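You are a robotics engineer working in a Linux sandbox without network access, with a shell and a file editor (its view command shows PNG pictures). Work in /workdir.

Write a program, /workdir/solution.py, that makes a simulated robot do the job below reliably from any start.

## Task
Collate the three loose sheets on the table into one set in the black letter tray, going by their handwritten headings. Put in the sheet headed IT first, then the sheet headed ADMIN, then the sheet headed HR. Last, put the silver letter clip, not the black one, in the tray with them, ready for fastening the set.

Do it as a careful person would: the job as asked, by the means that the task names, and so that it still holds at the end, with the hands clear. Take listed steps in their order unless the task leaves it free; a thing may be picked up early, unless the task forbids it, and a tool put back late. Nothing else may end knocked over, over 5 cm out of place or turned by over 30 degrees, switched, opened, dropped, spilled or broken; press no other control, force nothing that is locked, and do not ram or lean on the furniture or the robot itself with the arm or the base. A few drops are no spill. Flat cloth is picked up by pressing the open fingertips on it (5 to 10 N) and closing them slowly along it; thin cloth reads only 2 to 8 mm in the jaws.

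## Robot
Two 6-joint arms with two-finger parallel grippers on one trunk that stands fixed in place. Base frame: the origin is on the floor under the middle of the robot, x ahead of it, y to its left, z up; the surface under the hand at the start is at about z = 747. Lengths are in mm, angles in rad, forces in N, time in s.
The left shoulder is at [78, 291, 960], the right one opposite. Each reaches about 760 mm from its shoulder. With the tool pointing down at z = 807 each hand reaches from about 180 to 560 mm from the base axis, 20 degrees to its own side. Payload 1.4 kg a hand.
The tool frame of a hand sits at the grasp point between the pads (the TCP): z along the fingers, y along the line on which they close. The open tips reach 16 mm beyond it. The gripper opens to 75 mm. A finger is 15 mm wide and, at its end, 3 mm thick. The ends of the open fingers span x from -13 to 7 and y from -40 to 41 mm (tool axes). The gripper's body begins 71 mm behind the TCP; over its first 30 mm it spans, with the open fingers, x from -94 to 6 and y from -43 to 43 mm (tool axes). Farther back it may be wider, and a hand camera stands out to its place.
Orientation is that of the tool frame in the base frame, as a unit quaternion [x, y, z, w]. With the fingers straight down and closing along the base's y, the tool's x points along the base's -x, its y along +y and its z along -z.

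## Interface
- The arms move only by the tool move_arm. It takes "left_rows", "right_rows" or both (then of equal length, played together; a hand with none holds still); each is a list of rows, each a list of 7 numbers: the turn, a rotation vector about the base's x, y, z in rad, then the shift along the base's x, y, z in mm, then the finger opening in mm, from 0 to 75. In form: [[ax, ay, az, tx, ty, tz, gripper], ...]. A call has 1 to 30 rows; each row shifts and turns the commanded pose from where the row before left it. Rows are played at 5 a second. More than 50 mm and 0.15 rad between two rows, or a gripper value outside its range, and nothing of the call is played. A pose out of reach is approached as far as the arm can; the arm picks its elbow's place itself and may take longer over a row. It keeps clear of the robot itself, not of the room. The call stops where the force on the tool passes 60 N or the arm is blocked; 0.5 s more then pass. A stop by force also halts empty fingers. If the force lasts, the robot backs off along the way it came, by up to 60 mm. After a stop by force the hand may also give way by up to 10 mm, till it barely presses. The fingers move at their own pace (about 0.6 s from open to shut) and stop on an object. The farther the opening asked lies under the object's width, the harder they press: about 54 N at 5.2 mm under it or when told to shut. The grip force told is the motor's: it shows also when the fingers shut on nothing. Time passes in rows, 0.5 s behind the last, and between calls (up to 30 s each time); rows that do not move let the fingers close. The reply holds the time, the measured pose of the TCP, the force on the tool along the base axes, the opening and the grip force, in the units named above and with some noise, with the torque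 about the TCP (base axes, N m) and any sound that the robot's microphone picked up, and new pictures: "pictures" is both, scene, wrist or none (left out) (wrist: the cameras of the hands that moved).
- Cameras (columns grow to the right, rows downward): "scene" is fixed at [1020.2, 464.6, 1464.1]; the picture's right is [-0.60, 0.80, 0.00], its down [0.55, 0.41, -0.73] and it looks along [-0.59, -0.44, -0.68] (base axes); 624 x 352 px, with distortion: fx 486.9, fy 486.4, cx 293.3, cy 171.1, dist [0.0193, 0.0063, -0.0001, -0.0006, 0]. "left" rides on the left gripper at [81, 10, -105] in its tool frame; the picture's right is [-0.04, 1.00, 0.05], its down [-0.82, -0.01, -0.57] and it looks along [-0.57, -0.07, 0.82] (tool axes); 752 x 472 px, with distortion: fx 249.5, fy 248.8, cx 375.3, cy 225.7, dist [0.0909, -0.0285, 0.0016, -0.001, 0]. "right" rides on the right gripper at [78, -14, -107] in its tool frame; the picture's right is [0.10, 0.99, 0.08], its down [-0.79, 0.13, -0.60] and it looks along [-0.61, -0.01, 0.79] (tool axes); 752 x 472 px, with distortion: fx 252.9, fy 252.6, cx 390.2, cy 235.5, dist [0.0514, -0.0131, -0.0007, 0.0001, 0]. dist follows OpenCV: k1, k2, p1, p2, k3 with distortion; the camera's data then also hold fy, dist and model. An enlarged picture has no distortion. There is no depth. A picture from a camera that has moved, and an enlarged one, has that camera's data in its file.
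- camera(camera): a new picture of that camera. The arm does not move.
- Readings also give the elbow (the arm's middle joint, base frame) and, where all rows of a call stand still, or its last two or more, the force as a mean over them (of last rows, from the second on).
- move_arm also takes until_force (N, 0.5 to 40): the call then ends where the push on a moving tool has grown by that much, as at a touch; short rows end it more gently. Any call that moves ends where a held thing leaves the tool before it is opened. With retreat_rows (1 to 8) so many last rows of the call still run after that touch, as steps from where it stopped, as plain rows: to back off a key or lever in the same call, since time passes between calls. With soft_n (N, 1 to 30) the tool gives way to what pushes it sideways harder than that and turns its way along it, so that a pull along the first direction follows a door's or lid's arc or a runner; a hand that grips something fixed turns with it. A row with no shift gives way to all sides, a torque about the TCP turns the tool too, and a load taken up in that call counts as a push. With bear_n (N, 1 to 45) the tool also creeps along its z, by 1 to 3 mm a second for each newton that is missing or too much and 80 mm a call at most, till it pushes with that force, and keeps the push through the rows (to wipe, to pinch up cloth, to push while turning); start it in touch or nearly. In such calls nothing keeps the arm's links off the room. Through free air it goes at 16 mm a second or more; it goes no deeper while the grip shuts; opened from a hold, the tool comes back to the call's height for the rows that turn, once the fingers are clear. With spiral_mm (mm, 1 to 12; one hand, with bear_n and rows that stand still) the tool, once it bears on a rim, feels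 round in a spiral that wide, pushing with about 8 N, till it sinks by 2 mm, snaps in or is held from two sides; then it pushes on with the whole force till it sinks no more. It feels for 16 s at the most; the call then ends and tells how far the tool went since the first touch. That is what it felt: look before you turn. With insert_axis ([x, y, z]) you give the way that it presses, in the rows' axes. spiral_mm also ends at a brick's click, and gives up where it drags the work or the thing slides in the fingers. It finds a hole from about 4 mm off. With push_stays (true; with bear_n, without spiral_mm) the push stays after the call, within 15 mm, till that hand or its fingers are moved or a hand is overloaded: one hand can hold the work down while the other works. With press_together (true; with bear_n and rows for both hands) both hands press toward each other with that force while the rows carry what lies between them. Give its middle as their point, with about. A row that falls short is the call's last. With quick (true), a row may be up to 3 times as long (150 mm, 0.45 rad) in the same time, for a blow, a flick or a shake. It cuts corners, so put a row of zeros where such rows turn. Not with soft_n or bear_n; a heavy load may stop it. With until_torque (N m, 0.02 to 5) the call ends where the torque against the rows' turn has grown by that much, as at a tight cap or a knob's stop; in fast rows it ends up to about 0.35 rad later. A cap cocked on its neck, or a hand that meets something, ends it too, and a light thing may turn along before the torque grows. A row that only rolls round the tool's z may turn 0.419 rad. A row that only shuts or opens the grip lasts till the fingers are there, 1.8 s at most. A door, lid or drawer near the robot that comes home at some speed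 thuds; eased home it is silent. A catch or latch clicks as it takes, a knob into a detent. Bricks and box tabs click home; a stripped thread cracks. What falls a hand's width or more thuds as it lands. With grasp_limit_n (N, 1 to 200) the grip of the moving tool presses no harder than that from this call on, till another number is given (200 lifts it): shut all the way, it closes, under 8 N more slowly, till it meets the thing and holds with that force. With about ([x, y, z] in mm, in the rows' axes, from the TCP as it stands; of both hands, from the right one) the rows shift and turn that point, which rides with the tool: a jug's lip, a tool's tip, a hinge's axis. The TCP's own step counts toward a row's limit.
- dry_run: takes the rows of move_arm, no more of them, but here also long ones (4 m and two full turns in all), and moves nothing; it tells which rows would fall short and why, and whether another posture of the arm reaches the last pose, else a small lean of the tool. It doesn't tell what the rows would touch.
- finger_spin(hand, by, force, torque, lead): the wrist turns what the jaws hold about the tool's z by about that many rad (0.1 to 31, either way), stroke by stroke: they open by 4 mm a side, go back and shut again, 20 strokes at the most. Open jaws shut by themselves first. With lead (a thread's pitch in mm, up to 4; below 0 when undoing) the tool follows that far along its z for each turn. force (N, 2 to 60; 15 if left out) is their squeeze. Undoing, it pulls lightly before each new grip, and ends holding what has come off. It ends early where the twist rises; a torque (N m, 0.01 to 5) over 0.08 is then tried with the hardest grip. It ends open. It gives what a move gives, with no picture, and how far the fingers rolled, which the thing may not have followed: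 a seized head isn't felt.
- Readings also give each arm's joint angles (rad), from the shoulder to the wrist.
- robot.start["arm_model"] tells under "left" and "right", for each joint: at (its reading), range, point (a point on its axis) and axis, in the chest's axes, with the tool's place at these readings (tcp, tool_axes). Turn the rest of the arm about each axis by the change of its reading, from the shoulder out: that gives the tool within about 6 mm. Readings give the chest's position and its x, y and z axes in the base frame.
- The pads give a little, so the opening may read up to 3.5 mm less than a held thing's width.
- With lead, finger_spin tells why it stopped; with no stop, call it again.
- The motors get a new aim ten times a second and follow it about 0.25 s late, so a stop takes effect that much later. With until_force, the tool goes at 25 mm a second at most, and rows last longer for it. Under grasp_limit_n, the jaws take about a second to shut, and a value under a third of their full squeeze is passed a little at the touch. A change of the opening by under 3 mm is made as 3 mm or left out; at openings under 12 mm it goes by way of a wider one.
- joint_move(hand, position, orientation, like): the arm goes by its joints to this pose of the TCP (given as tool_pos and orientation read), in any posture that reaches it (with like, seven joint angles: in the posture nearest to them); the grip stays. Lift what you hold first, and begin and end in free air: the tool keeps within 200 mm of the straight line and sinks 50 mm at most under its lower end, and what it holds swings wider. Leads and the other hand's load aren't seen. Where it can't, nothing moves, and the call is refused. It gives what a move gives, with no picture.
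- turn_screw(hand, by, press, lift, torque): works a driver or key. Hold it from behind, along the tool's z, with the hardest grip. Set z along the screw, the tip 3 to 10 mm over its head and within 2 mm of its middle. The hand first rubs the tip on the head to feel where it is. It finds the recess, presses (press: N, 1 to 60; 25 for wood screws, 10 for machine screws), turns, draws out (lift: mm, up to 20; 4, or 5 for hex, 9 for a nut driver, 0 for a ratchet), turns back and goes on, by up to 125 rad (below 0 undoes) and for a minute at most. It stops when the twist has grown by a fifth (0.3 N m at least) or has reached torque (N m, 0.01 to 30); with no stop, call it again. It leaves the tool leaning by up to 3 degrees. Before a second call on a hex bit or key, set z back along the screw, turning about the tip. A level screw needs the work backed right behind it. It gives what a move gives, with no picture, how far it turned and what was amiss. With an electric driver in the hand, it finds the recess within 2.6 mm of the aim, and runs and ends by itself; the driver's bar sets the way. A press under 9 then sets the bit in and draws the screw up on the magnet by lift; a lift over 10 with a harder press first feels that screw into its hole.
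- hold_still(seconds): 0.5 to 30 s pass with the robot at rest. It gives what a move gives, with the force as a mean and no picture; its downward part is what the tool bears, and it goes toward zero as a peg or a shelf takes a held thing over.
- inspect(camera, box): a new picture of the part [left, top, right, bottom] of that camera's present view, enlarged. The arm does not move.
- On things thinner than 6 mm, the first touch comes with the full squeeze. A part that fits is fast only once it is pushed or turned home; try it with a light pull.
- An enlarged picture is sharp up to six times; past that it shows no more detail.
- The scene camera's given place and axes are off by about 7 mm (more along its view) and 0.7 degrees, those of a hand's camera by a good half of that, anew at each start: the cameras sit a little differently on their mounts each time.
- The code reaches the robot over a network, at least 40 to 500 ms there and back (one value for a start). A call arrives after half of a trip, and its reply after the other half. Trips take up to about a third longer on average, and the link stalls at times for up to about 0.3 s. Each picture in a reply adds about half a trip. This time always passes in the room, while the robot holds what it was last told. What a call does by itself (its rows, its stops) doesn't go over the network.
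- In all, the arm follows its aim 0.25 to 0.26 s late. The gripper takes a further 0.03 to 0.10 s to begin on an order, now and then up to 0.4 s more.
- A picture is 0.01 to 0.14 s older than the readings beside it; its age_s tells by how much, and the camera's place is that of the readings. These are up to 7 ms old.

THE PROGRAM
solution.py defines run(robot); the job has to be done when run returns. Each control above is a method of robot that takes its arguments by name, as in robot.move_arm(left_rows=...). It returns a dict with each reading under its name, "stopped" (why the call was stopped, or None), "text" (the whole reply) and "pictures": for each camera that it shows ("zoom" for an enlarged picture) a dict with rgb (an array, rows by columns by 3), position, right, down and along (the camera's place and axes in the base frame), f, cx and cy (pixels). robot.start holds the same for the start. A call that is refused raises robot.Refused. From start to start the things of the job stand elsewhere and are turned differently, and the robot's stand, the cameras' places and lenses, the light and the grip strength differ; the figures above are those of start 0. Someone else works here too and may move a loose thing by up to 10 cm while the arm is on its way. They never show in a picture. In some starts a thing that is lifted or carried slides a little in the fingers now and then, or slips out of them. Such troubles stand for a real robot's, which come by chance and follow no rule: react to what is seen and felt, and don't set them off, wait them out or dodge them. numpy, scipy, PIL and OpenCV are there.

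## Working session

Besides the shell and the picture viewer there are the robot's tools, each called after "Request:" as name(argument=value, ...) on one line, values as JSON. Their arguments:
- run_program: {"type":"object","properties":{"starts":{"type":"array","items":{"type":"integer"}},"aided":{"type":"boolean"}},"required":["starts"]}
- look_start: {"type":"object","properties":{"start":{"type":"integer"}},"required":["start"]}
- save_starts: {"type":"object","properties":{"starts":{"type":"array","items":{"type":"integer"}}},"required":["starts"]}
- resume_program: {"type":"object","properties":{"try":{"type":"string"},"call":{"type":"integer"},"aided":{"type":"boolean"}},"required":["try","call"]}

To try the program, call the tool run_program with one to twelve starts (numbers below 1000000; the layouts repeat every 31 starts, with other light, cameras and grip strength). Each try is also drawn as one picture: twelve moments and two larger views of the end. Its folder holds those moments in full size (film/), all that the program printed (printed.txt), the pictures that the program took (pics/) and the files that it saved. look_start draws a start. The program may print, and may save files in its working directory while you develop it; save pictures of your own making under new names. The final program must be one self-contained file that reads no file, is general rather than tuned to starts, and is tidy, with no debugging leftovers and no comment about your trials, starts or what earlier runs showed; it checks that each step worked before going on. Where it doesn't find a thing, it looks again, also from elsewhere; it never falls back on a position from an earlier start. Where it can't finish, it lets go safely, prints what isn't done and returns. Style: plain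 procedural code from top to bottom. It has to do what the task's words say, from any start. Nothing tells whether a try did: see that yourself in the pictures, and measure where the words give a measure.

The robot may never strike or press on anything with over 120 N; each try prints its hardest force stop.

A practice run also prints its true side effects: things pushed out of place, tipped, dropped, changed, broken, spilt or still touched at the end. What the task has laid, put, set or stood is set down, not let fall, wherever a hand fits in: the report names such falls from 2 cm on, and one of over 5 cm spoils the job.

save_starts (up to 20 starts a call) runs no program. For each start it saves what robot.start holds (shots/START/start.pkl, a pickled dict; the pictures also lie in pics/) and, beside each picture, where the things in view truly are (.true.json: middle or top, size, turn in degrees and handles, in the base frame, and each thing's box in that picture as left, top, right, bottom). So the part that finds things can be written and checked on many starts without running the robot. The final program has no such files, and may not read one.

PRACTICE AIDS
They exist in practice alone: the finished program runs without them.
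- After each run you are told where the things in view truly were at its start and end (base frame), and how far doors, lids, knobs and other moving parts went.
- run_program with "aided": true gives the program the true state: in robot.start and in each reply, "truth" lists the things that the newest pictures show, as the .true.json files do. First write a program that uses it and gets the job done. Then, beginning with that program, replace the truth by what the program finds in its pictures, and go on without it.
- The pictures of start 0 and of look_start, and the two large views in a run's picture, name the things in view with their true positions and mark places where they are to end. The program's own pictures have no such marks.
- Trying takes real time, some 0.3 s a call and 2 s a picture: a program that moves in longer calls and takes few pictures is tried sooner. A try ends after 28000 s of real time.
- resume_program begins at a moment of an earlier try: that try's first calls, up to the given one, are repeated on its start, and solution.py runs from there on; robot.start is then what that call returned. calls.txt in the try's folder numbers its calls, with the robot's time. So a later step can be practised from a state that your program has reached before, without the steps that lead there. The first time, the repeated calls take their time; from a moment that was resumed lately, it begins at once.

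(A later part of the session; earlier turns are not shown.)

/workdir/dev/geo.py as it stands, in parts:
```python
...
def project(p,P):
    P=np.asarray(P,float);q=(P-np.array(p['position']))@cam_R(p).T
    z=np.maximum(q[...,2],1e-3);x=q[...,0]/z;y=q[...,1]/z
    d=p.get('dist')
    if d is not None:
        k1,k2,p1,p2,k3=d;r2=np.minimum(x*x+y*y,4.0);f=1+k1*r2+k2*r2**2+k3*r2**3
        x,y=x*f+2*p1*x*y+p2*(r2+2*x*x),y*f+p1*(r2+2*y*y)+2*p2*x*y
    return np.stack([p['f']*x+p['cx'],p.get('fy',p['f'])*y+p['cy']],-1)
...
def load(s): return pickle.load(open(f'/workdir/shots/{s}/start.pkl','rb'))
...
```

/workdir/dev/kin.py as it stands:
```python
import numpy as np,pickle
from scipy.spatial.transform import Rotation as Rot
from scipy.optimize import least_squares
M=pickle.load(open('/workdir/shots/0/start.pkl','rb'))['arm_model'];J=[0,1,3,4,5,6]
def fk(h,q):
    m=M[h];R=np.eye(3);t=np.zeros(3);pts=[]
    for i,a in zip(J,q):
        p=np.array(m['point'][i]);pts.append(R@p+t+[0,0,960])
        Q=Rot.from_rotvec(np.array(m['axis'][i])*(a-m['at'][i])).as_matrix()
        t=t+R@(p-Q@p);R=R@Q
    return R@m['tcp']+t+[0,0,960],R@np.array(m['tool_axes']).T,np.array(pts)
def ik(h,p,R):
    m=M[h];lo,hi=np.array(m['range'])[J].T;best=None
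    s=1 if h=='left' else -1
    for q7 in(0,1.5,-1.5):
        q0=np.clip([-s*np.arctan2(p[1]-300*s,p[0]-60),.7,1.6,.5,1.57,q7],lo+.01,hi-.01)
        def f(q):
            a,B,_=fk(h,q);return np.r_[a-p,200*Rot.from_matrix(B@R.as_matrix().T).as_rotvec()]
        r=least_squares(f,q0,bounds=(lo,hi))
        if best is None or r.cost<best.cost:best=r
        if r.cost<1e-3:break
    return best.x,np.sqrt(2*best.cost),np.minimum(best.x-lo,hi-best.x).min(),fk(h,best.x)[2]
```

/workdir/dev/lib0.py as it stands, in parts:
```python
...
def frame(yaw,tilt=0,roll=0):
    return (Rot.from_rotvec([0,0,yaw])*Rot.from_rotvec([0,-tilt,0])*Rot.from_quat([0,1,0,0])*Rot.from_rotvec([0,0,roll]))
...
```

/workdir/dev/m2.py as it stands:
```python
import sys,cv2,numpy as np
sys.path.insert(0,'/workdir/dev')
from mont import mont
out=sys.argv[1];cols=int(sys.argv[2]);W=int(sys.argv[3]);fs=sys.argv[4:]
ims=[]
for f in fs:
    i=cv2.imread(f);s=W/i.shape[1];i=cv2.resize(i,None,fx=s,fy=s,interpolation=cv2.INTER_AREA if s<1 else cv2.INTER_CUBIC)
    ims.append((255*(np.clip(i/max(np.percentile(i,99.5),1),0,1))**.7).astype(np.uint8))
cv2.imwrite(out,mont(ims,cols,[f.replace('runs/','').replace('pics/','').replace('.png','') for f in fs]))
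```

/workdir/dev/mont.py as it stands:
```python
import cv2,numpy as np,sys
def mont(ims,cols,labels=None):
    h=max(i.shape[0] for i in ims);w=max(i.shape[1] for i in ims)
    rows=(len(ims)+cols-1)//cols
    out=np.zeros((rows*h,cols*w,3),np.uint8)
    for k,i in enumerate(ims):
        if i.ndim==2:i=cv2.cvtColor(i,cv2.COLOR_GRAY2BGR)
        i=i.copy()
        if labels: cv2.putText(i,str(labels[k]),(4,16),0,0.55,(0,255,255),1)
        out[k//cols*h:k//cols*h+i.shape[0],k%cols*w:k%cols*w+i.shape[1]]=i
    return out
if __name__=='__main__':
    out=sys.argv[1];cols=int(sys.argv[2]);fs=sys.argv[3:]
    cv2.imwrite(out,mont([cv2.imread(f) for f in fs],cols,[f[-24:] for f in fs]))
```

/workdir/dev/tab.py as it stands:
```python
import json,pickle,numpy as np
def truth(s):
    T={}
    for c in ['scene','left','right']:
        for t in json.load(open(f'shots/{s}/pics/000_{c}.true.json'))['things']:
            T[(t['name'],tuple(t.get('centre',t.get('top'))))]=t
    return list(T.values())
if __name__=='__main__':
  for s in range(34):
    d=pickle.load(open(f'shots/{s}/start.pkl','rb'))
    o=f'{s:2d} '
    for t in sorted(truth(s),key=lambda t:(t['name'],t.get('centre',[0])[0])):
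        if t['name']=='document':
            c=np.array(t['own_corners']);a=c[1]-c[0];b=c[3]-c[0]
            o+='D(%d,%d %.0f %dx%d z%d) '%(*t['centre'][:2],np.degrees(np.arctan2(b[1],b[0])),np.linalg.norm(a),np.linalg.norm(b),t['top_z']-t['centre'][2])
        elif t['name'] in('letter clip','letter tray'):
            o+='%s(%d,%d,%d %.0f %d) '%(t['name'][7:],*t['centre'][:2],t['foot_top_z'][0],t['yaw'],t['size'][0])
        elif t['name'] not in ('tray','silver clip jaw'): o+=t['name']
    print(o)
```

```bash
cd /workdir; cat runs/008_start0/log.txt | tr -s ' '; grep -e '##' -e grip runs/008_start25/log.txt| tr -s ' '; cat runs/008_start13/log.txt| tr -s ' ';  grep -e '##' runs/008_start15/log.txt; rm v/a.png; python3 dev/m2.py v/a.png 5 376 $(ls runs/008_start0/pics/*_right.png | grep -v 000_ ;for s in 13; do ls runs/008_start$s/pics/*_left.png | grep -v 000_ | sed -n '2,5p;7p'; done)
```

```text
## start c [695.0, -108.0, 748.0] top 749.0 open 1.0 [[533, -191, 749], [718, -288, 747], [857, -26, 748], [671, 72, 747]]
l go [ 300 400 1000] e [-1.7 0.8 -0.9] dr [ 0.1 -0.2 0.2] F [-2 -2 -1] w 75.0 0.0 
r go [ 430 -250 950] e [-0.5 -0.7 4.8] dr [-0.3 -1. -0.3] F [-2 1 1] w 0.0 40.1 
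r go [ 609 -167 851] e [-2.8 -3.9 1.7] dr [-0.6 0. -0.4] F [-9 -1 2] w 0.0 40.7 
r go [ 609 -167 771] e [ 2.4 -2.3 5.9] dr [-0.5 -0.8 -0.5] F [-1 -2 2] w 0.0 40.4 
r go [ 609 -167 766] e [ 1.4 -2.5 4.5] dr [-0.5 -0.4 -0.5] F [-2 0 2] w 0.0 40.1 
r go [ 609 -167 761] e [ 1.8 -2.2 5.6] dr [-0.5 -0.6 -0.3] F [-3 -1 3] w 0.0 39.9 
r go [ 609 -167 756] e [ 3.3 -1.5 10.3] dr [-0.2 -1.2 -0.2] F [-4 0 4] w 0.0 40.3 
r go [ 609 -167 751] e [ 5.1 -0.7 14.9] dr [ 0.3 -2. 0. ] F [-4 -1 5] w 0.0 40.3 
r go [ 609 -167 746] e [ 7.2 0.6 19.6] dr [ 0.5 -2.5 0.1] F [-5 -1 4] w 0.0 40.3 
r go [ 475 -297 746] e [17. 4.7 18.4] dr [ 1.4 -4.9 1.3] F [4 1 1] w 0.0 39.7 
## dragged c [576.0, -219.0, 748.0] top 749.0 open 1.0 [[421, -315, 749], [615, -396, 747], [730, -123, 748], [536, -41, 747]]
r go [ 475 -297 754] e [10.8 3.1 11.1] dr [ 1.2 -3.3 0.7] F [ 5 -2 -2] w 0.0 40.4 
r go [ 475 -297 762] e [3.7 3. 3.7] dr [ 1.1 -1.5 0.4] F [ 3 0 -3] w 0.0 39.8 
r go [ 475 -297 770] e [-1. 2.5 -2.5] dr [0.8 0. 0.1] F [ 2 -1 -4] w 0.0 40.7 
r go [ 475 -297 778] e [-1. 1.6 -2.7] dr [0.6 0.2 0.1] F [ 2 1 -2] w 0.0 40.2 
r go [ 475 -297 838] e [-4.9 1. -5.8] dr [0.6 0.8 0.1] F [ 0 0 -4] w 0.0 39.9 
## dragged2 c [563.0, -224.0, 748.0] top 749.0 open 1.0 [[405, -315, 747], [596, -403, 747], [721, -134, 748], [530, -46, 747]]
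r go [ 475 -413 847] e [-1.7 0.1 3.8] dr [-0.5 0.1 0.2] F [-7 9 2] w 36.0 0.0 
r go [ 482 -400 757] e [-2.5 -3.7 3.2] dr [-0.6 -0.1 0.1] F [-2 2 1] w 36.0 0.1 
r go [ 507 -345 757] e [ -7.9 -10.3 -8.2] dr [-0.1 1.8 -1. ] F [ 1 -8 -2] w 36.0 0.9 
r go [ 507 -345 760] e [-12.9 -14.3 -3.5] dr [ 0.7 3.8 -2.3] F [-5 -4 2] w 2.2 53.8 
r grip [ 507 -345 760] e [-12.9 -14.2 -3.5] dr [ 0.7 3.8 -2.3] F [-4 -6 0] w 2.2 53.9 
## gripped c [561.0, -235.0, 749.0] top 759.0 open 1.0 [[401, -319, 759], [587, -415, 752], [722, -151, 748], [535, -56, 747]]
r go [ 507 -345 880] e [-3.3 1.2 -9.4] dr [ 0.1 1.3 -0.1] F [-3 2 -1] w 1.5 54.1 
## lift1 c [561.0, -240.0, 793.0] top 874.0 open 0.91 [[409, -307, 862], [599, -393, 874], [716, -167, 748], [527, -76, 747]]
r go [ 507 -345 1030] e [-1.5 0.7 1.6] dr [-0.4 0.1 -0.2] F [-6 5 -2] w 1.5 53.8 
## lift2 c [553.0, -299.0, 916.0] top 1048.0 open 0.34 [[410, -307, 1020], [600, -390, 1048], [692, -314, 802], [497, -254, 752]]
r go [ 507 -345 1030] e [-0.5 2.3 -2.3] dr [-7.3 3.2 -0.4] F [ 2 -3 0] w 1.5 53.2 
## level c [567.0, -286.0, 929.0] top 1048.0 open 0.44 [[416, -301, 1013], [600, -392, 1047], [710, -304, 825], [525, -223, 768]]
r go [ 397 -9 1027] e [-2.4 -0.1 -3. ] dr [-5. 5.3 -0.4] F [-2 -3 2] w 1.5 54.4 
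## over c [459.0, 17.0, 918.0] top 1032.0 open 0.39 [[326, 65, 999], [460, -91, 1031], [505, -102, 815], [424, 83, 761]]
r go [397 -9 897] e [-1.5 1.3 2.2] dr [-4.4 4.7 -0.7] F [-1 -2 0] w 1.5 54.1 
## down c [446.0, 19.0, 820.0] top 897.0 open 0.47 [[326, 66, 885], [461, -93, 897], [457, -104, 809], [333, 44, 754]]
r go [397 -9 777] e [1.9 1.2 5.3] dr [-3.9 4.4 -0.6] F [-4 -2 5] w 1.5 53.6 
## down c [441.0, 25.0, 763.0] top 791.0 open 0.49 [[322, 56, 760], [463, -95, 778], [461, -98, 751], [321, 58, 754]]
r grip [397 -9 777] e [1.4 1.6 4.5] dr [-4.1 4.4 -0.7] F [-1 -1 3] w 20.0 0.0 
r go [360 -42 802] e [-2. 0.3 -5.1] dr [-5.1 5.8 -1.1] F [ 1 1 -1] w 20.0 0.0 
r go [337 -61 902] e [-3.1 0. -4.7] dr [-5.1 5.6 -1. ] F [ 1 2 -5] w 20.0 0.0 
## end c [436.0, 20.0, 769.0] top 806.0 open 0.46 [[318, 54, 754], [458, -102, 752], [455, -102, 751], [317, 57, 753]]
## start c [704.0, -128.0, 744.0] top 750.0 open 1.0 [[542, -210, 745], [727, -309, 743], [866, -47, 744], [681, 52, 749]]
## dragged c [579.0, -234.0, 765.0] top 786.0 open 0.92 [[446, -306, 786], [609, -407, 764], [722, -139, 751], [526, -70, 770]]
## dragged2 c [567.0, -245.0, 747.0] top 763.0 open 1.0 [[407, -332, 743], [594, -423, 763], [726, -158, 744], [538, -66, 749]]
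r grip [ 507 -364 756] e [-10.4 -13.8 -13.7] dr [-0.9 2.8 -1.6] F [ 0 -7 -1] w 27.0 52.9 
## gripped c [584.0, -224.0, 747.0] top 762.0 open 1.0 [[422, -307, 745], [607, -403, 762], [746, -142, 744], [560, -44, 749]]
## lift1 c [584.0, -224.0, 747.0] top 762.0 open 1.0 [[422, -307, 745], [607, -403, 762], [746, -142, 744], [560, -44, 749]]
## lift2 c [584.0, -224.0, 747.0] top 762.0 open 1.0 [[422, -307, 745], [607, -403, 762], [746, -142, 744], [560, -44, 749]]
## level c [584.0, -224.0, 747.0] top 762.0 open 1.0 [[422, -307, 745], [607, -403, 762], [746, -142, 744], [560, -44, 749]]
## over c [584.0, -224.0, 747.0] top 762.0 open 1.0 [[422, -307, 745], [607, -403, 762], [746, -142, 744], [560, -44, 749]]
## down c [584.0, -224.0, 747.0] top 762.0 open 1.0 [[422, -307, 745], [607, -403, 762], [746, -142, 744], [560, -44, 749]]
## down c [584.0, -224.0, 747.0] top 762.0 open 1.0 [[422, -307, 745], [607, -403, 762], [746, -142, 744], [560, -44, 749]]
r grip [407 -22 773] e [0.3 3.1 4.2] dr [-8. 9.7 -0.6] F [-1 -2 2] w 19.9 0.1 
## end c [584.0, -224.0, 747.0] top 762.0 open 1.0 [[422, -307, 745], [607, -403, 762], [746, -142, 744], [560, -44, 749]]
## start c [290.0, 302.0, 754.0] top 760.0 open 1.0 [[109, 319, 756], [213, 137, 756], [471, 284, 754], [367, 466, 760]]
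l go [330 400 930] e [0.1 1.1 2.4] dr [ 0.5 -0.2 0.2] F [4 1 1] w 30.4 0.1 
l go [349 490 858] e [-0.2 -1.3 1.3] dr [ 0.9 0. -0.2] F [-2 -5 2] w 30.4 0.0 
l go [349 490 788] e [-0.8 -0.6 6. ] dr [ 0.3 0.3 -0.1] F [-1 -2 2] w 30.4 0.1 
l go [349 490 783] e [-0.5 -1.2 5.9] dr [ 0.3 0.2 -0.2] F [0 0 1] w 30.4 0.0 
l go [349 490 778] e [-0.4 -1.1 6. ] dr [ 0.5 0.1 -0.2] F [ 0 -3 2] w 30.4 0.1 
l go [349 490 773] e [-1.1 -1.4 6. ] dr [ 0.1 0.3 -0.1] F [-3 -4 2] w 30.4 0.1 
l go [349 490 768] e [-0.9 -1. 8.7] dr [-0. 0.4 -0. ] F [-2 -4 3] w 30.2 0.0 
l grip [349 490 768] e [-0.9 -1. 8.8] dr [-0. 0.4 -0. ] F [-3 -4 4] w 30.2 0.1 
l go [364 464 768] e [-4. 13.5 8.3] dr [0.7 0.1 1.6] F [-1 10 3] w 30.2 0.0 
## in1 c [290.0, 302.0, 754.0] top 760.0 open 1.0 [[109, 319, 756], [213, 137, 756], [471, 284, 754], [367, 466, 760]]
l go [366 443 768] e [-0.1 19.6 7.7] dr [ 1.9 -1.3 1.9] F [-1 10 3] w 30.2 0.0 
## in2 c [290.0, 302.0, 754.0] top 762.0 open 1.0 [[109, 319, 756], [213, 137, 756], [471, 284, 754], [367, 466, 762]]
l go [332 423 778] e [-0.2 -1.4 -1.2] dr [-1. 0.5 0.6] F [ 3 6 -4] w 30.4 0.1 
## in3 c [290.0, 302.0, 756.0] top 779.0 open 1.0 [[109, 319, 755], [213, 137, 756], [471, 284, 754], [367, 463, 779]]
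l go [336 416 773] e [-2.6 1. -1.3] dr [-0.4 0.1 0.1] F [0 3 0] w 1.5 53.9 
l grip [336 416 773] e [-2.6 1. -1.3] dr [-0.4 0.1 0.1] F [1 3 0] w 1.5 54.3 
l go [336 416 873] e [-1.8 -1.7 -4.7] dr [-0.4 0.3 0.1] F [-1 1 -2] w 1.5 54.0 
## lift c [286.0, 335.0, 787.0] top 877.0 open 0.87 [[111, 387, 779], [187, 196, 757], [464, 299, 770], [372, 453, 877]]
l go [ 405 455 1023] e [-32.9 -15.8 -66.6] dr [ 0.6 -0.3 0. ] F [-1 -3 0] w 1.5 53.7 
## lift c [312.0, 406.0, 856.0] top 969.0 open 0.46 [[144, 457, 899], [202, 326, 754], [484, 372, 808], [409, 480, 966]]
## start c [287.0, 274.0, 741.0] top 746.0 open 1.0 [[105, 281, 742], [219, 105, 742], [468, 267, 745], [354, 443, 746]]
## in1 c [287.0, 274.0, 741.0] top 746.0 open 1.0 [[105, 281, 742], [219, 105, 742], [468, 267, 745], [354, 443, 746]]
## in2 c [287.0, 274.0, 741.0] top 757.0 open 1.0 [[105, 281, 742], [219, 105, 742], [468, 267, 745], [354, 441, 757]]
## in3 c [287.0, 274.0, 742.0] top 768.0 open 1.0 [[105, 281, 742], [220, 105, 742], [468, 267, 745], [354, 439, 768]]
## lift c [273.0, 311.0, 779.0] top 867.0 open 0.84 [[104, 360, 796], [174, 175, 741], [450, 283, 744], [357, 431, 861]]
## lift c [339.0, 407.0, 898.0] top 1015.0 open 0.26 [[163, 437, 928], [251, 400, 741], [515, 368, 871], [421, 475, 1015]]
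```

View /workdir/v/a.png

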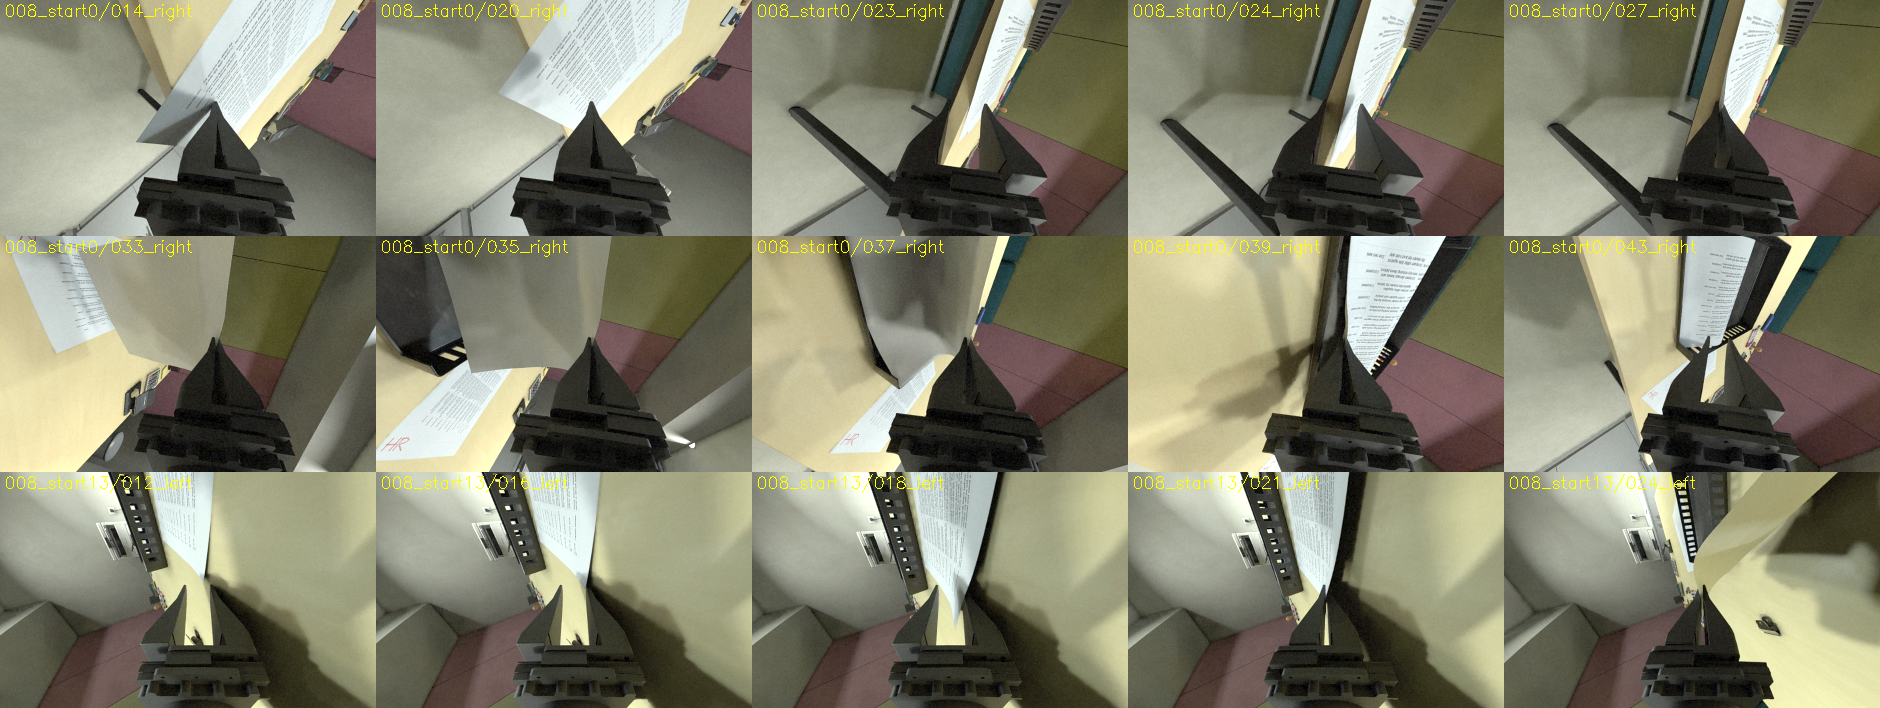

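```bash
cd /workdir
cat > /tmp/a.py <<'E'
import sys;sys.path.insert(0,'dev')
from geo import *;from tab import truth
from scipy.spatial.transform import Rotation as Rot
from scipy.optimize import least_squares
from scipy.ndimage import map_coordinates
np.set_printoptions(precision=1,suppress=True,linewidth=200)
def moved(p,x,c):
    R=Rot.from_rotvec(x[:3]);q=dict(p)
    for k in('right','down','along'):q[k]=R.apply(p[k])
    q['position']=R.apply(np.array(p['position'])-c)+c+x[3:6];return q
def fitcam(p,quads,c):
    L=np.log(cv2.GaussianBlur(p['rgb'].astype(np.float32),(0,0),1)+4);B=L[...,2];ch=B-L[...,:2].mean(-1)
    P=[];N=[]
    for q in quads:
        for i in range(4):
            a,b=q[i],q[(i+1)%4];t=np.linspace(.05,.95,30)[:,None];d=(b-a)/np.linalg.norm(b-a)
            P.append(a+t*(b-a));N.append(np.tile([d[1],-d[0],0],(30,1)))
    P=np.vstack(P);N=np.vstack(N);x=np.zeros(6)
    for w in(30,20,10,5,4):
        q=moved(p,x,c);a=project(q,P);tt=project(q,P+np.cross([0,0,1],N))-a;nn=np.c_[tt[:,1],-tt[:,0]];nn/=np.linalg.norm(nn,axis=1)[:,None];nn*=np.sign(((project(q,P+N)-a)*nn).sum(1))[:,None]
        s=np.arange(-w,w+.1,.25);S=lambda I,o:map_coordinates(I,(a[:,None]+nn[:,None]*(s+o)[None,:,None]).transpose(2,0,1)[::-1],order=1,cval=np.nan)
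        ok=(S(ch,-3)-S(ch,3)>.3)&(S(B,-3)-S(B,3)>.25);g=np.where(ok,S(np.exp(B),-1)-S(np.exp(B),1),0);j=g.argmax(1);k=g.max(1)>0
        tg=a+nn*s[j][:,None]
        f=lambda x:np.r_[((project(moved(p,x,c),P[k])-tg[k])*nn[k]).sum(1),x[:3]/.1,x[3:]/15]
        r=least_squares(f,x,loss='soft_l1',x_scale=[.01]*3+[3]*3);x=r.x
    return x,k.reshape(-1,30).sum(1),np.median(abs(r.fun))
if __name__=='__main__':
  for s in list(range(14))+[31,32,33,34]:
    d=load(s);T=truth(s);z=[t for t in T if t['name']=='letter tray'][0]['foot_top_z'][0]
    D=sorted([t for t in T if t['name']=='document'],key=lambda t:t['centre'][0]);Q=[np.array(t['own_corners']) for t in D]
    for q in Q:q[:,2]=z+1
    x,k,e=fitcam(d['pictures']['left'],Q[:1],np.array(d['left_tool_pos']))
    print(s,np.array(d['left_tool_pos']),'rot',np.degrees(x[:3]),'tcp',x[3:],k,round(e,2))
E
python3 /tmp/a.py; cp /tmp/a.py dev/camfit.py;  rm v/a.png; python3 dev/m2.py v/a.png 4 400 $(ls runs/008_start15/pics/*scene.png | tail -4)
```

```text
0 [292.  162.7 998.5] rot [-2.  -2.6 -1. ] tcp [ 0.8  2.2 -2.6] [ 8 30 28 20] 0.23
1 [ 284.4  170.8 1001.9] rot [-5.4 -5.   0.5] tcp [-7.2 -4.1  1.4] [11 30 30 25] 0.25
2 [ 309.4  243.3 1016.7] rot [-1.2  0.2  8.7] tcp [ 1.2 -5.7 -1.6] [ 0 23 30 20] 0.24
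3 [ 311.4  240.3 1010.1] rot [-1.8 -0.9  0.3] tcp [2.6 1.7 2.3] [ 2 30 30 18] 0.23
4 [ 305.1  251.7 1013.4] rot [-0.   1.2  0.6] tcp [ 1.4  9.7 -0.5] [ 4 30 30 17] 0.21
5 [ 297.4  258.4 1010.5] rot [-0.9  1.5 -1.4] tcp [ 1.1 -0.3 -6.5] [10 30 30 18] 0.17
6 [ 326.9  263.3 1009.7] rot [-0.7  0.6 -2.8] tcp [-4.9  2.3 -3.3] [10 30 30 16] 0.23
7 [ 289.7  269.1 1011.6] rot [0.2 1.7 1.8] tcp [-3.8  4.4 -2.7] [16 30 30 23] 0.18
8 [ 281.8  177.5 1013.7] rot [ 0.9  1.6 -2.7] tcp [  5.9   5.9 -10.6] [11 27 27 14] 0.25
9 [ 288.7  269.9 1015.8] rot [ 0.5 -1.6 -1.5] tcp [-1.1  3.3 -4.9] [12 26 30 22] 0.2
10 [ 294.7  160.1 1009.3] rot [2.1 2.4 2.1] tcp [-1.7 12.6 -5.1] [22 30 26 25] 0.24
11 [ 307.9  311.4 1000.3] rot [-1.7  2.6  2.1] tcp [-4.7  2.9  1.4] [ 4 30 30 19] 0.09
12 [ 318.9  233.9 1015.7] rot [ 2.2  4.4 -0.6] tcp [ 4.  11.8 -3. ] [ 0 23 30 12] 0.25
13 [ 338.3  265.  1005.2] rot [-2.  -0.9  1.8] tcp [-0.6  7.3  1.8] [ 0 30 30 14] 0.19
31 [305.2 248.5 998.5] rot [-0.9 -2.8 -1. ] tcp [-6.6 -1.4  0.4] [19 30 30 25] 0.19
32 [ 282.   174.4 1001.1] rot [-6.2 -5.6  0.6] tcp [-4.3 -6.9 -0.6] [11 30 28 24] 0.25
33 [ 308.3  244.6 1016.4] rot [-1.7  0.3  8.4] tcp [ 0.4 -4.2 -1.4] [14 14  5  1] 0.08
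34 [ 315.8  237.2 1009.9] rot [-1.7 -1.   0.1] tcp [ 5.3  4.  -4.1] [ 9 30 30 21] 0.24
```

View /workdir/v/a.png

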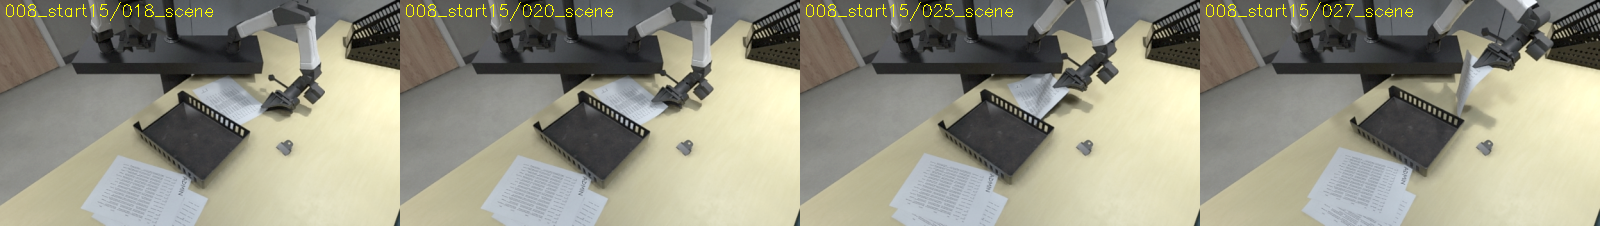

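```bash
cd /workdir && ls && ls dev runs && cat dev/lib0.py
```

```text
dev
pics
runs
shots
solution.py
start0
v
dev:
camfit.py
geo.py
kin.py
lib0.py
m2.py
mont.py
tab.py

runs:
003_start0
004_start1
004_start2
004_start3
004_start4
004_start5
004_start6
005_start0
006_start13
006_start19
006_start3
006_start6
007_start0
007_start13
007_start15
007_start25
007_start3
008_start0
008_start13
008_start15
008_start25
import numpy as np, time
from scipy.spatial.transform import Rotation as Rot
np.set_printoptions(precision=1,suppress=True,linewidth=200)
TRAYS=[(503,83),(482,61),(496,59),(509,59),(485,109),(486,99),(504,124),(506,110),(507,54),(494,106),(531,8),(480,110),(464,99),(504,134),(501,84),(509,122),(491,141),(506,125),(512,80),(524,28),(470,118),(482,164),(515,84),(507,113),(454,86),(516,66),(487,135),(484,138),(485,125),(491,36),(493,112)]
def frame(yaw,tilt=0,roll=0):
    return (Rot.from_rotvec([0,0,yaw])*Rot.from_rotvec([0,-tilt,0])*Rot.from_quat([0,1,0,0])*Rot.from_rotvec([0,0,roll]))
def thing(r,n): return [t for t in r['truth'] if t['name']==n]
def layout(r):
    c=thing(r,'letter tray')[0]['centre'][:2]
    return int(np.argmin(np.linalg.norm(np.array(TRAYS)-c,axis=1)))
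def docs(r): return sorted(thing(r,'document'),key=lambda t:t['centre'][0])
def pdoc(tag,t): print(tag,'c',t['centre'],'top',t['top_z'],'open',t['lies_open'],np.array(t['own_corners'],int).tolist())
class Arm:
    def __init__(s,robot,h):
        s.robot=robot;s.h=h;r=robot.start;s.r=r
        s.p=np.array(r[h+'_tool_pos']);s.R=Rot.from_quat(r[h+'_orientation']);s.g=75 if r[h+'_finger_force']<10 else 0
    def show(s,tag,r):
        h=s.h;s.r=r
        print(h[0],tag,s.p.round().astype(int),'e',r[h+'_tool_pos']-s.p,'dr',np.degrees((Rot.from_quat(r[h+'_orientation'])*s.R.inv()).as_rotvec()),'F',np.round(r[h+'_force']).astype(int),'w',r[h+'_width'],r[h+'_finger_force'],(r['stopped'] or '')[:70])
    def pos(s): return np.array(s.r[s.h+'_tool_pos'])
    def rows(s,rows,tag='rows',**kw):
        r=s.robot.move_arm(**{s.h+'_rows':[[float(x) for x in q] for q in rows]},**kw)
        for q in rows: s.p=s.p+q[3:6];s.R=Rot.from_rotvec(q[:3])*s.R
        s.g=rows[-1][6]
        if r['stopped'] or 'bear_n' in kw: s.p[2]=r[s.h+'_tool_pos'][2]
        s.show(tag,r);return r
    def go(s,p,R=None,g=None,step=30,tag='go',**kw):
        R=s.R if R is None else R;g=s.g if g is None else g
        d=np.array(p)-s.p;w=(R*s.R.inv()).as_rotvec()
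        n=int(max(1,np.ceil(np.linalg.norm(d)/step),np.ceil(np.linalg.norm(w)/.12)))
        return s.rows([[*(w/n),*(d/n),g]]*n,tag,**kw)
    def by(s,d,**kw): return s.go(s.p+d,**kw)
    def grip(s,g,n=1,**kw): return s.rows([[0,0,0,0,0,0,x] for x in np.linspace(s.g,g,n+1)[1:]],'grip',**kw)
def zoom(robot,P,half=150):
    p=SC[0];q=(np.array(P)-p['position'])@np.array([p['right'],p['down'],p['along']]).T
    u,v=p['f']*q[0]/q[2]+p['cx'],p['f']*q[1]/q[2]+p['cy'];h=half*p['f']/q[2]
    return robot.inspect(camera='scene',box=[int(max(0,u-h)),int(max(0,v-h*.56)),int(min(624,u+h)),int(min(352,v+h*.56))])
SC=[];Z=np.array([0,0,1.])
def setup(robot):
    import sys;sys.stdout=open('log.txt','w',buffering=1)
    r=robot.camera(camera='scene');SC.append(r['pictures']['scene']);return r
def uv(yaw): u=np.array([np.cos(yaw),np.sin(yaw),0]);return u,np.array([-u[1],u[0],0])

def sheet(t,z):
    c=np.array(t['own_corners']);c[:,2]=z;b=c[3]-c[0];y=np.arctan2(b[1],b[0]);return (c,y,*uv(y))
def tip(P,R,g=0): return P-R.apply([0,0,16])+R.apply([0,g/2+3,0])*np.sign(R.apply([0,1,0])[2])
```

```bash
cd /workdir && cat dev/geo.py dev/kin.py dev/tab.py dev/m2.py dev/camfit.py; sed -n '/^def run/,$p' solution.py
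```

```text
import numpy as np,cv2,pickle,json
def cam_R(p): return np.array([p['right'],p['down'],p['along']],float)
def project(p,P):
    P=np.asarray(P,float);q=(P-np.array(p['position']))@cam_R(p).T
    z=np.maximum(q[...,2],1e-3);x=q[...,0]/z;y=q[...,1]/z
    d=p.get('dist')
    if d is not None:
        k1,k2,p1,p2,k3=d;r2=np.minimum(x*x+y*y,4.0);f=1+k1*r2+k2*r2**2+k3*r2**3
        x,y=x*f+2*p1*x*y+p2*(r2+2*x*x),y*f+p1*(r2+2*y*y)+2*p2*x*y
    return np.stack([p['f']*x+p['cx'],p.get('fy',p['f'])*y+p['cy']],-1)
def top(p,z,x0=0,x1=1100,y0=-600,y1=700,s=1.5):
    X,Y=np.meshgrid(np.arange(x1,x0,-s),np.arange(y1,y0,-s),indexing='ij')
    uv=project(p,np.stack([X,Y,X*0+z],-1)).astype(np.float32)
    return cv2.remap(p['rgb'],uv[...,0],uv[...,1],cv2.INTER_CUBIC)
def load(s): return pickle.load(open(f'/workdir/shots/{s}/start.pkl','rb'))
def loadpic(f):
    p=json.load(open(f[:-4]+'.json'));p['rgb']=cv2.imread(f)[...,::-1].copy();return p
def ray(p,uv):
    K=np.array([[p['f'],0,p['cx']],[0,p.get('fy',p['f']),p['cy']],[0,0,1]])
    x=cv2.undistortPoints(np.array([[uv]],float),K,np.array(p.get('dist',np.zeros(5)),float))[0,0]
    d=np.array([*x,1])@cam_R(p);return d/np.linalg.norm(d)
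def hit(p,uv,z):
    d=ray(p,uv);return np.array(p['position'])+d*(z-p['position'][2])/d[2]
def drawbox(im,p,lo,hi,col,s=1):
    import itertools
    for ax in range(3):
        for c in itertools.product(*[(lo[i],hi[i]) if i!=ax else (0,) for i in range(3)]):
            P=np.tile(np.array(c,float),(40,1));P[:,ax]=np.linspace(lo[ax],hi[ax],40)
            q=(P-p['position'])@cam_R(p).T;P=P[(q[:,2]>0)&(np.hypot(q[:,0],q[:,1])<1.7*q[:,2])]
            if len(P)>1: cv2.polylines(im,[np.int32(project(p,P)*s)],False,col,1)
def bright(p): 
    i=p['rgb'][...,::-1];return (255*(np.clip(i/np.percentile(i,99.5),0,1))**.5).astype(np.uint8).copy()
import numpy as np,pickle
from scipy.spatial.transform import Rotation as Rot
from scipy.optimize import least_squares
M=pickle.load(open('/workdir/shots/0/start.pkl','rb'))['arm_model'];J=[0,1,3,4,5,6]
def fk(h,q):
    m=M[h];R=np.eye(3);t=np.zeros(3);pts=[]
    for i,a in zip(J,q):
        p=np.array(m['point'][i]);pts.append(R@p+t+[0,0,960])
        Q=Rot.from_rotvec(np.array(m['axis'][i])*(a-m['at'][i])).as_matrix()
        t=t+R@(p-Q@p);R=R@Q
    return R@m['tcp']+t+[0,0,960],R@np.array(m['tool_axes']).T,np.array(pts)
def ik(h,p,R):
    m=M[h];lo,hi=np.array(m['range'])[J].T;best=None
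    s=1 if h=='left' else -1
    for q7 in(0,1.5,-1.5):
        q0=np.clip([-s*np.arctan2(p[1]-300*s,p[0]-60),.7,1.6,.5,1.57,q7],lo+.01,hi-.01)
        def f(q):
            a,B,_=fk(h,q);return np.r_[a-p,200*Rot.from_matrix(B@R.as_matrix().T).as_rotvec()]
        r=least_squares(f,q0,bounds=(lo,hi))
        if best is None or r.cost<best.cost:best=r
        if r.cost<1e-3:break
    return best.x,np.sqrt(2*best.cost),np.minimum(best.x-lo,hi-best.x).min(),fk(h,best.x)[2]
import json,pickle,numpy as np
def truth(s):
    T={}
    for c in ['scene','left','right']:
        for t in json.load(open(f'shots/{s}/pics/000_{c}.true.json'))['things']:
            T[(t['name'],tuple(t.get('centre',t.get('top'))))]=t
    return list(T.values())
if __name__=='__main__':
  for s in range(34):
    d=pickle.load(open(f'shots/{s}/start.pkl','rb'))
    o=f'{s:2d} '
    for t in sorted(truth(s),key=lambda t:(t['name'],t.get('centre',[0])[0])):
        if t['name']=='document':
            c=np.array(t['own_corners']);a=c[1]-c[0];b=c[3]-c[0]
            o+='D(%d,%d %.0f %dx%d z%d) '%(*t['centre'][:2],np.degrees(np.arctan2(b[1],b[0])),np.linalg.norm(a),np.linalg.norm(b),t['top_z']-t['centre'][2])
        elif t['name'] in('letter clip','letter tray'):
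            o+='%s(%d,%d,%d %.0f %d) '%(t['name'][7:],*t['centre'][:2],t['foot_top_z'][0],t['yaw'],t['size'][0])
        elif t['name'] not in ('tray','silver clip jaw'): o+=t['name']
    print(o)
import sys,cv2,numpy as np
sys.path.insert(0,'/workdir/dev')
from mont import mont
out=sys.argv[1];cols=int(sys.argv[2]);W=int(sys.argv[3]);fs=sys.argv[4:]
ims=[]
for f in fs:
    i=cv2.imread(f);s=W/i.shape[1];i=cv2.resize(i,None,fx=s,fy=s,interpolation=cv2.INTER_AREA if s<1 else cv2.INTER_CUBIC)
    ims.append((255*(np.clip(i/max(np.percentile(i,99.5),1),0,1))**.7).astype(np.uint8))
cv2.imwrite(out,mont(ims,cols,[f.replace('runs/','').replace('pics/','').replace('.png','') for f in fs]))
import sys;sys.path.insert(0,'dev')
from geo import *;from tab import truth
from scipy.spatial.transform import Rotation as Rot
from scipy.optimize import least_squares
from scipy.ndimage import map_coordinates
np.set_printoptions(precision=1,suppress=True,linewidth=200)
def moved(p,x,c):
    R=Rot.from_rotvec(x[:3]);q=dict(p)
    for k in('right','down','along'):q[k]=R.apply(p[k])
    q['position']=R.apply(np.array(p['position'])-c)+c+x[3:6];return q
def fitcam(p,quads,c):
    L=np.log(cv2.GaussianBlur(p['rgb'].astype(np.float32),(0,0),1)+4);B=L[...,2];ch=B-L[...,:2].mean(-1)
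    P=[];N=[]
    for q in quads:
        for i in range(4):
            a,b=q[i],q[(i+1)%4];t=np.linspace(.05,.95,30)[:,None];d=(b-a)/np.linalg.norm(b-a)
            P.append(a+t*(b-a));N.append(np.tile([d[1],-d[0],0],(30,1)))
    P=np.vstack(P);N=np.vstack(N);x=np.zeros(6)
    for w in(30,20,10,5,4):
        q=moved(p,x,c);a=project(q,P);tt=project(q,P+np.cross([0,0,1],N))-a;nn=np.c_[tt[:,1],-tt[:,0]];nn/=np.linalg.norm(nn,axis=1)[:,None];nn*=np.sign(((project(q,P+N)-a)*nn).sum(1))[:,None]
        s=np.arange(-w,w+.1,.25);S=lambda I,o:map_coordinates(I,(a[:,None]+nn[:,None]*(s+o)[None,:,None]).transpose(2,0,1)[::-1],order=1,cval=np.nan)
        ok=(S(ch,-3)-S(ch,3)>.3)&(S(B,-3)-S(B,3)>.25);g=np.where(ok,S(np.exp(B),-1)-S(np.exp(B),1),0);j=g.argmax(1);k=g.max(1)>0
        tg=a+nn*s[j][:,None]
        f=lambda x:np.r_[((project(moved(p,x,c),P[k])-tg[k])*nn[k]).sum(1),x[:3]/.1,x[3:]/15]
        r=least_squares(f,x,loss='soft_l1',x_scale=[.01]*3+[3]*3);x=r.x
    return x,k.reshape(-1,30).sum(1),np.median(abs(r.fun))
if __name__=='__main__':
  for s in list(range(14))+[31,32,33,34]:
    d=load(s);T=truth(s);z=[t for t in T if t['name']=='letter tray'][0]['foot_top_z'][0]
    D=sorted([t for t in T if t['name']=='document'],key=lambda t:t['centre'][0]);Q=[np.array(t['own_corners']) for t in D]
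    for q in Q:q[:,2]=z+1
    x,k,e=fitcam(d['pictures']['left'],Q[:1],np.array(d['left_tool_pos']))
    print(s,np.array(d['left_tool_pos']),'rot',np.degrees(x[:3]),'tcp',x[3:],k,round(e,2))
def run(robot):
    r=setup(robot);k=layout(r);T=thing(r,'letter tray')[0];z=T['foot_top_z'][0]
    ty=np.radians(T['yaw']+90);n,m=uv(ty);C=np.array([*T['centre'][:2],z])
    def look(tag):
        r=robot.camera(camera='scene')
        pdoc('## '+tag,docs(r)[1 if k in(0,25) else 0])
        return r
    look('start')
    if k in(0,25):
        a=Arm(robot,'right');l=Arm(robot,'left');l.go([300,400,1000],frame(.3))
        c,y,u,v=sheet(docs(r)[1],z);P=c[0]+u*65-v*60;az=np.arctan2(P[1]+300,P[0]-60)
        R,g=(frame(az+.4,.75,1.57),0) if k==0 else (frame(az+.2,.55),50)
        a.go([430,-250,950],frame(az,.4,.7 if k==0 else 0),g);Q=tip(P,R) if k==0 else P-R.apply([0,0,16])
        a.go(Q+Z*90,R);a.go(Q+Z*10)
        for i in range(5): a.by(-Z*5)
        W=Rot.from_rotvec([0,0,ty-y]);D=-((P-C)@n+282-20)*n-m*10
        a.go(a.p+D,W*R,step=10,pictures='wrist');r=look('dragged')
        for i in range(4): a.by(Z*8)
        a.by(Z*60,pictures='wrist');r=look('dragged2')
        c,y,u,v=sheet(docs(r)[1],z);E=(c[0]+c[1])/2;R=frame(y,1.1,1.57)
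        a.go(E-u*60+Z*100,R,36);a.go(tip(E-u*40-Z*16,R,36),pictures='wrist');a.go(tip(E+u*20-Z*16,R,36),step=10,pictures='wrist')
        a.go(a.p+Z*3,g=0);a.grip(0,2,pictures='wrist');look('gripped')
        a.by(Z*120,step=20);look('lift1');a.by(Z*150,step=20);look('lift2')
        a.go(a.p,frame(y,1.57,1.57),pictures='wrist');look('level')
        a.go(C-n*140+Z*280,frame(ty,1.57,1.57),step=20,pictures='wrist');look('over')
        a.go(C-n*140+Z*150,frame(ty,1.3,1.57),step=15,pictures='wrist');look('down')
        a.go(C-n*140+Z*30,frame(ty,1.05,1.57),step=15,pictures='wrist');look('down')
        a.grip(20,2);a.by(-n*50+Z*25,step=10);a.by(Z*100-n*30,pictures='wrist');look('end')
    else:
        a=Arm(robot,'left');c,y,u,v=sheet(docs(r)[0],z);E=c[3]-u*(4 if k==13 else 15);R=frame(y-1.57,1.05,-1.57);g=30
        a.go([330,400,930],frame(.4),g);a.go(tip(E+v*25,R,g)+Z*80,R);a.by(-Z*70)
        for i in range(4): a.by(-Z*5)
        a.grip(g,pictures='wrist')
        a.by(-v*30,step=5,pictures='wrist');zoom(robot,E,100);look('in1')
        a.by(-v*20-u*8,step=5,pictures='wrist');look('in2')
        a.by(-u*40+Z*10,step=5,pictures='wrist');look('in3')
        a.by(-v*8-Z*5,g=0,step=3);a.grip(0,2,pictures='wrist');a.by(Z*100,step=20,pictures='wrist');look('lift')
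        a.by(Z*150+u*80,step=20,pictures='wrist');look('lift')
```

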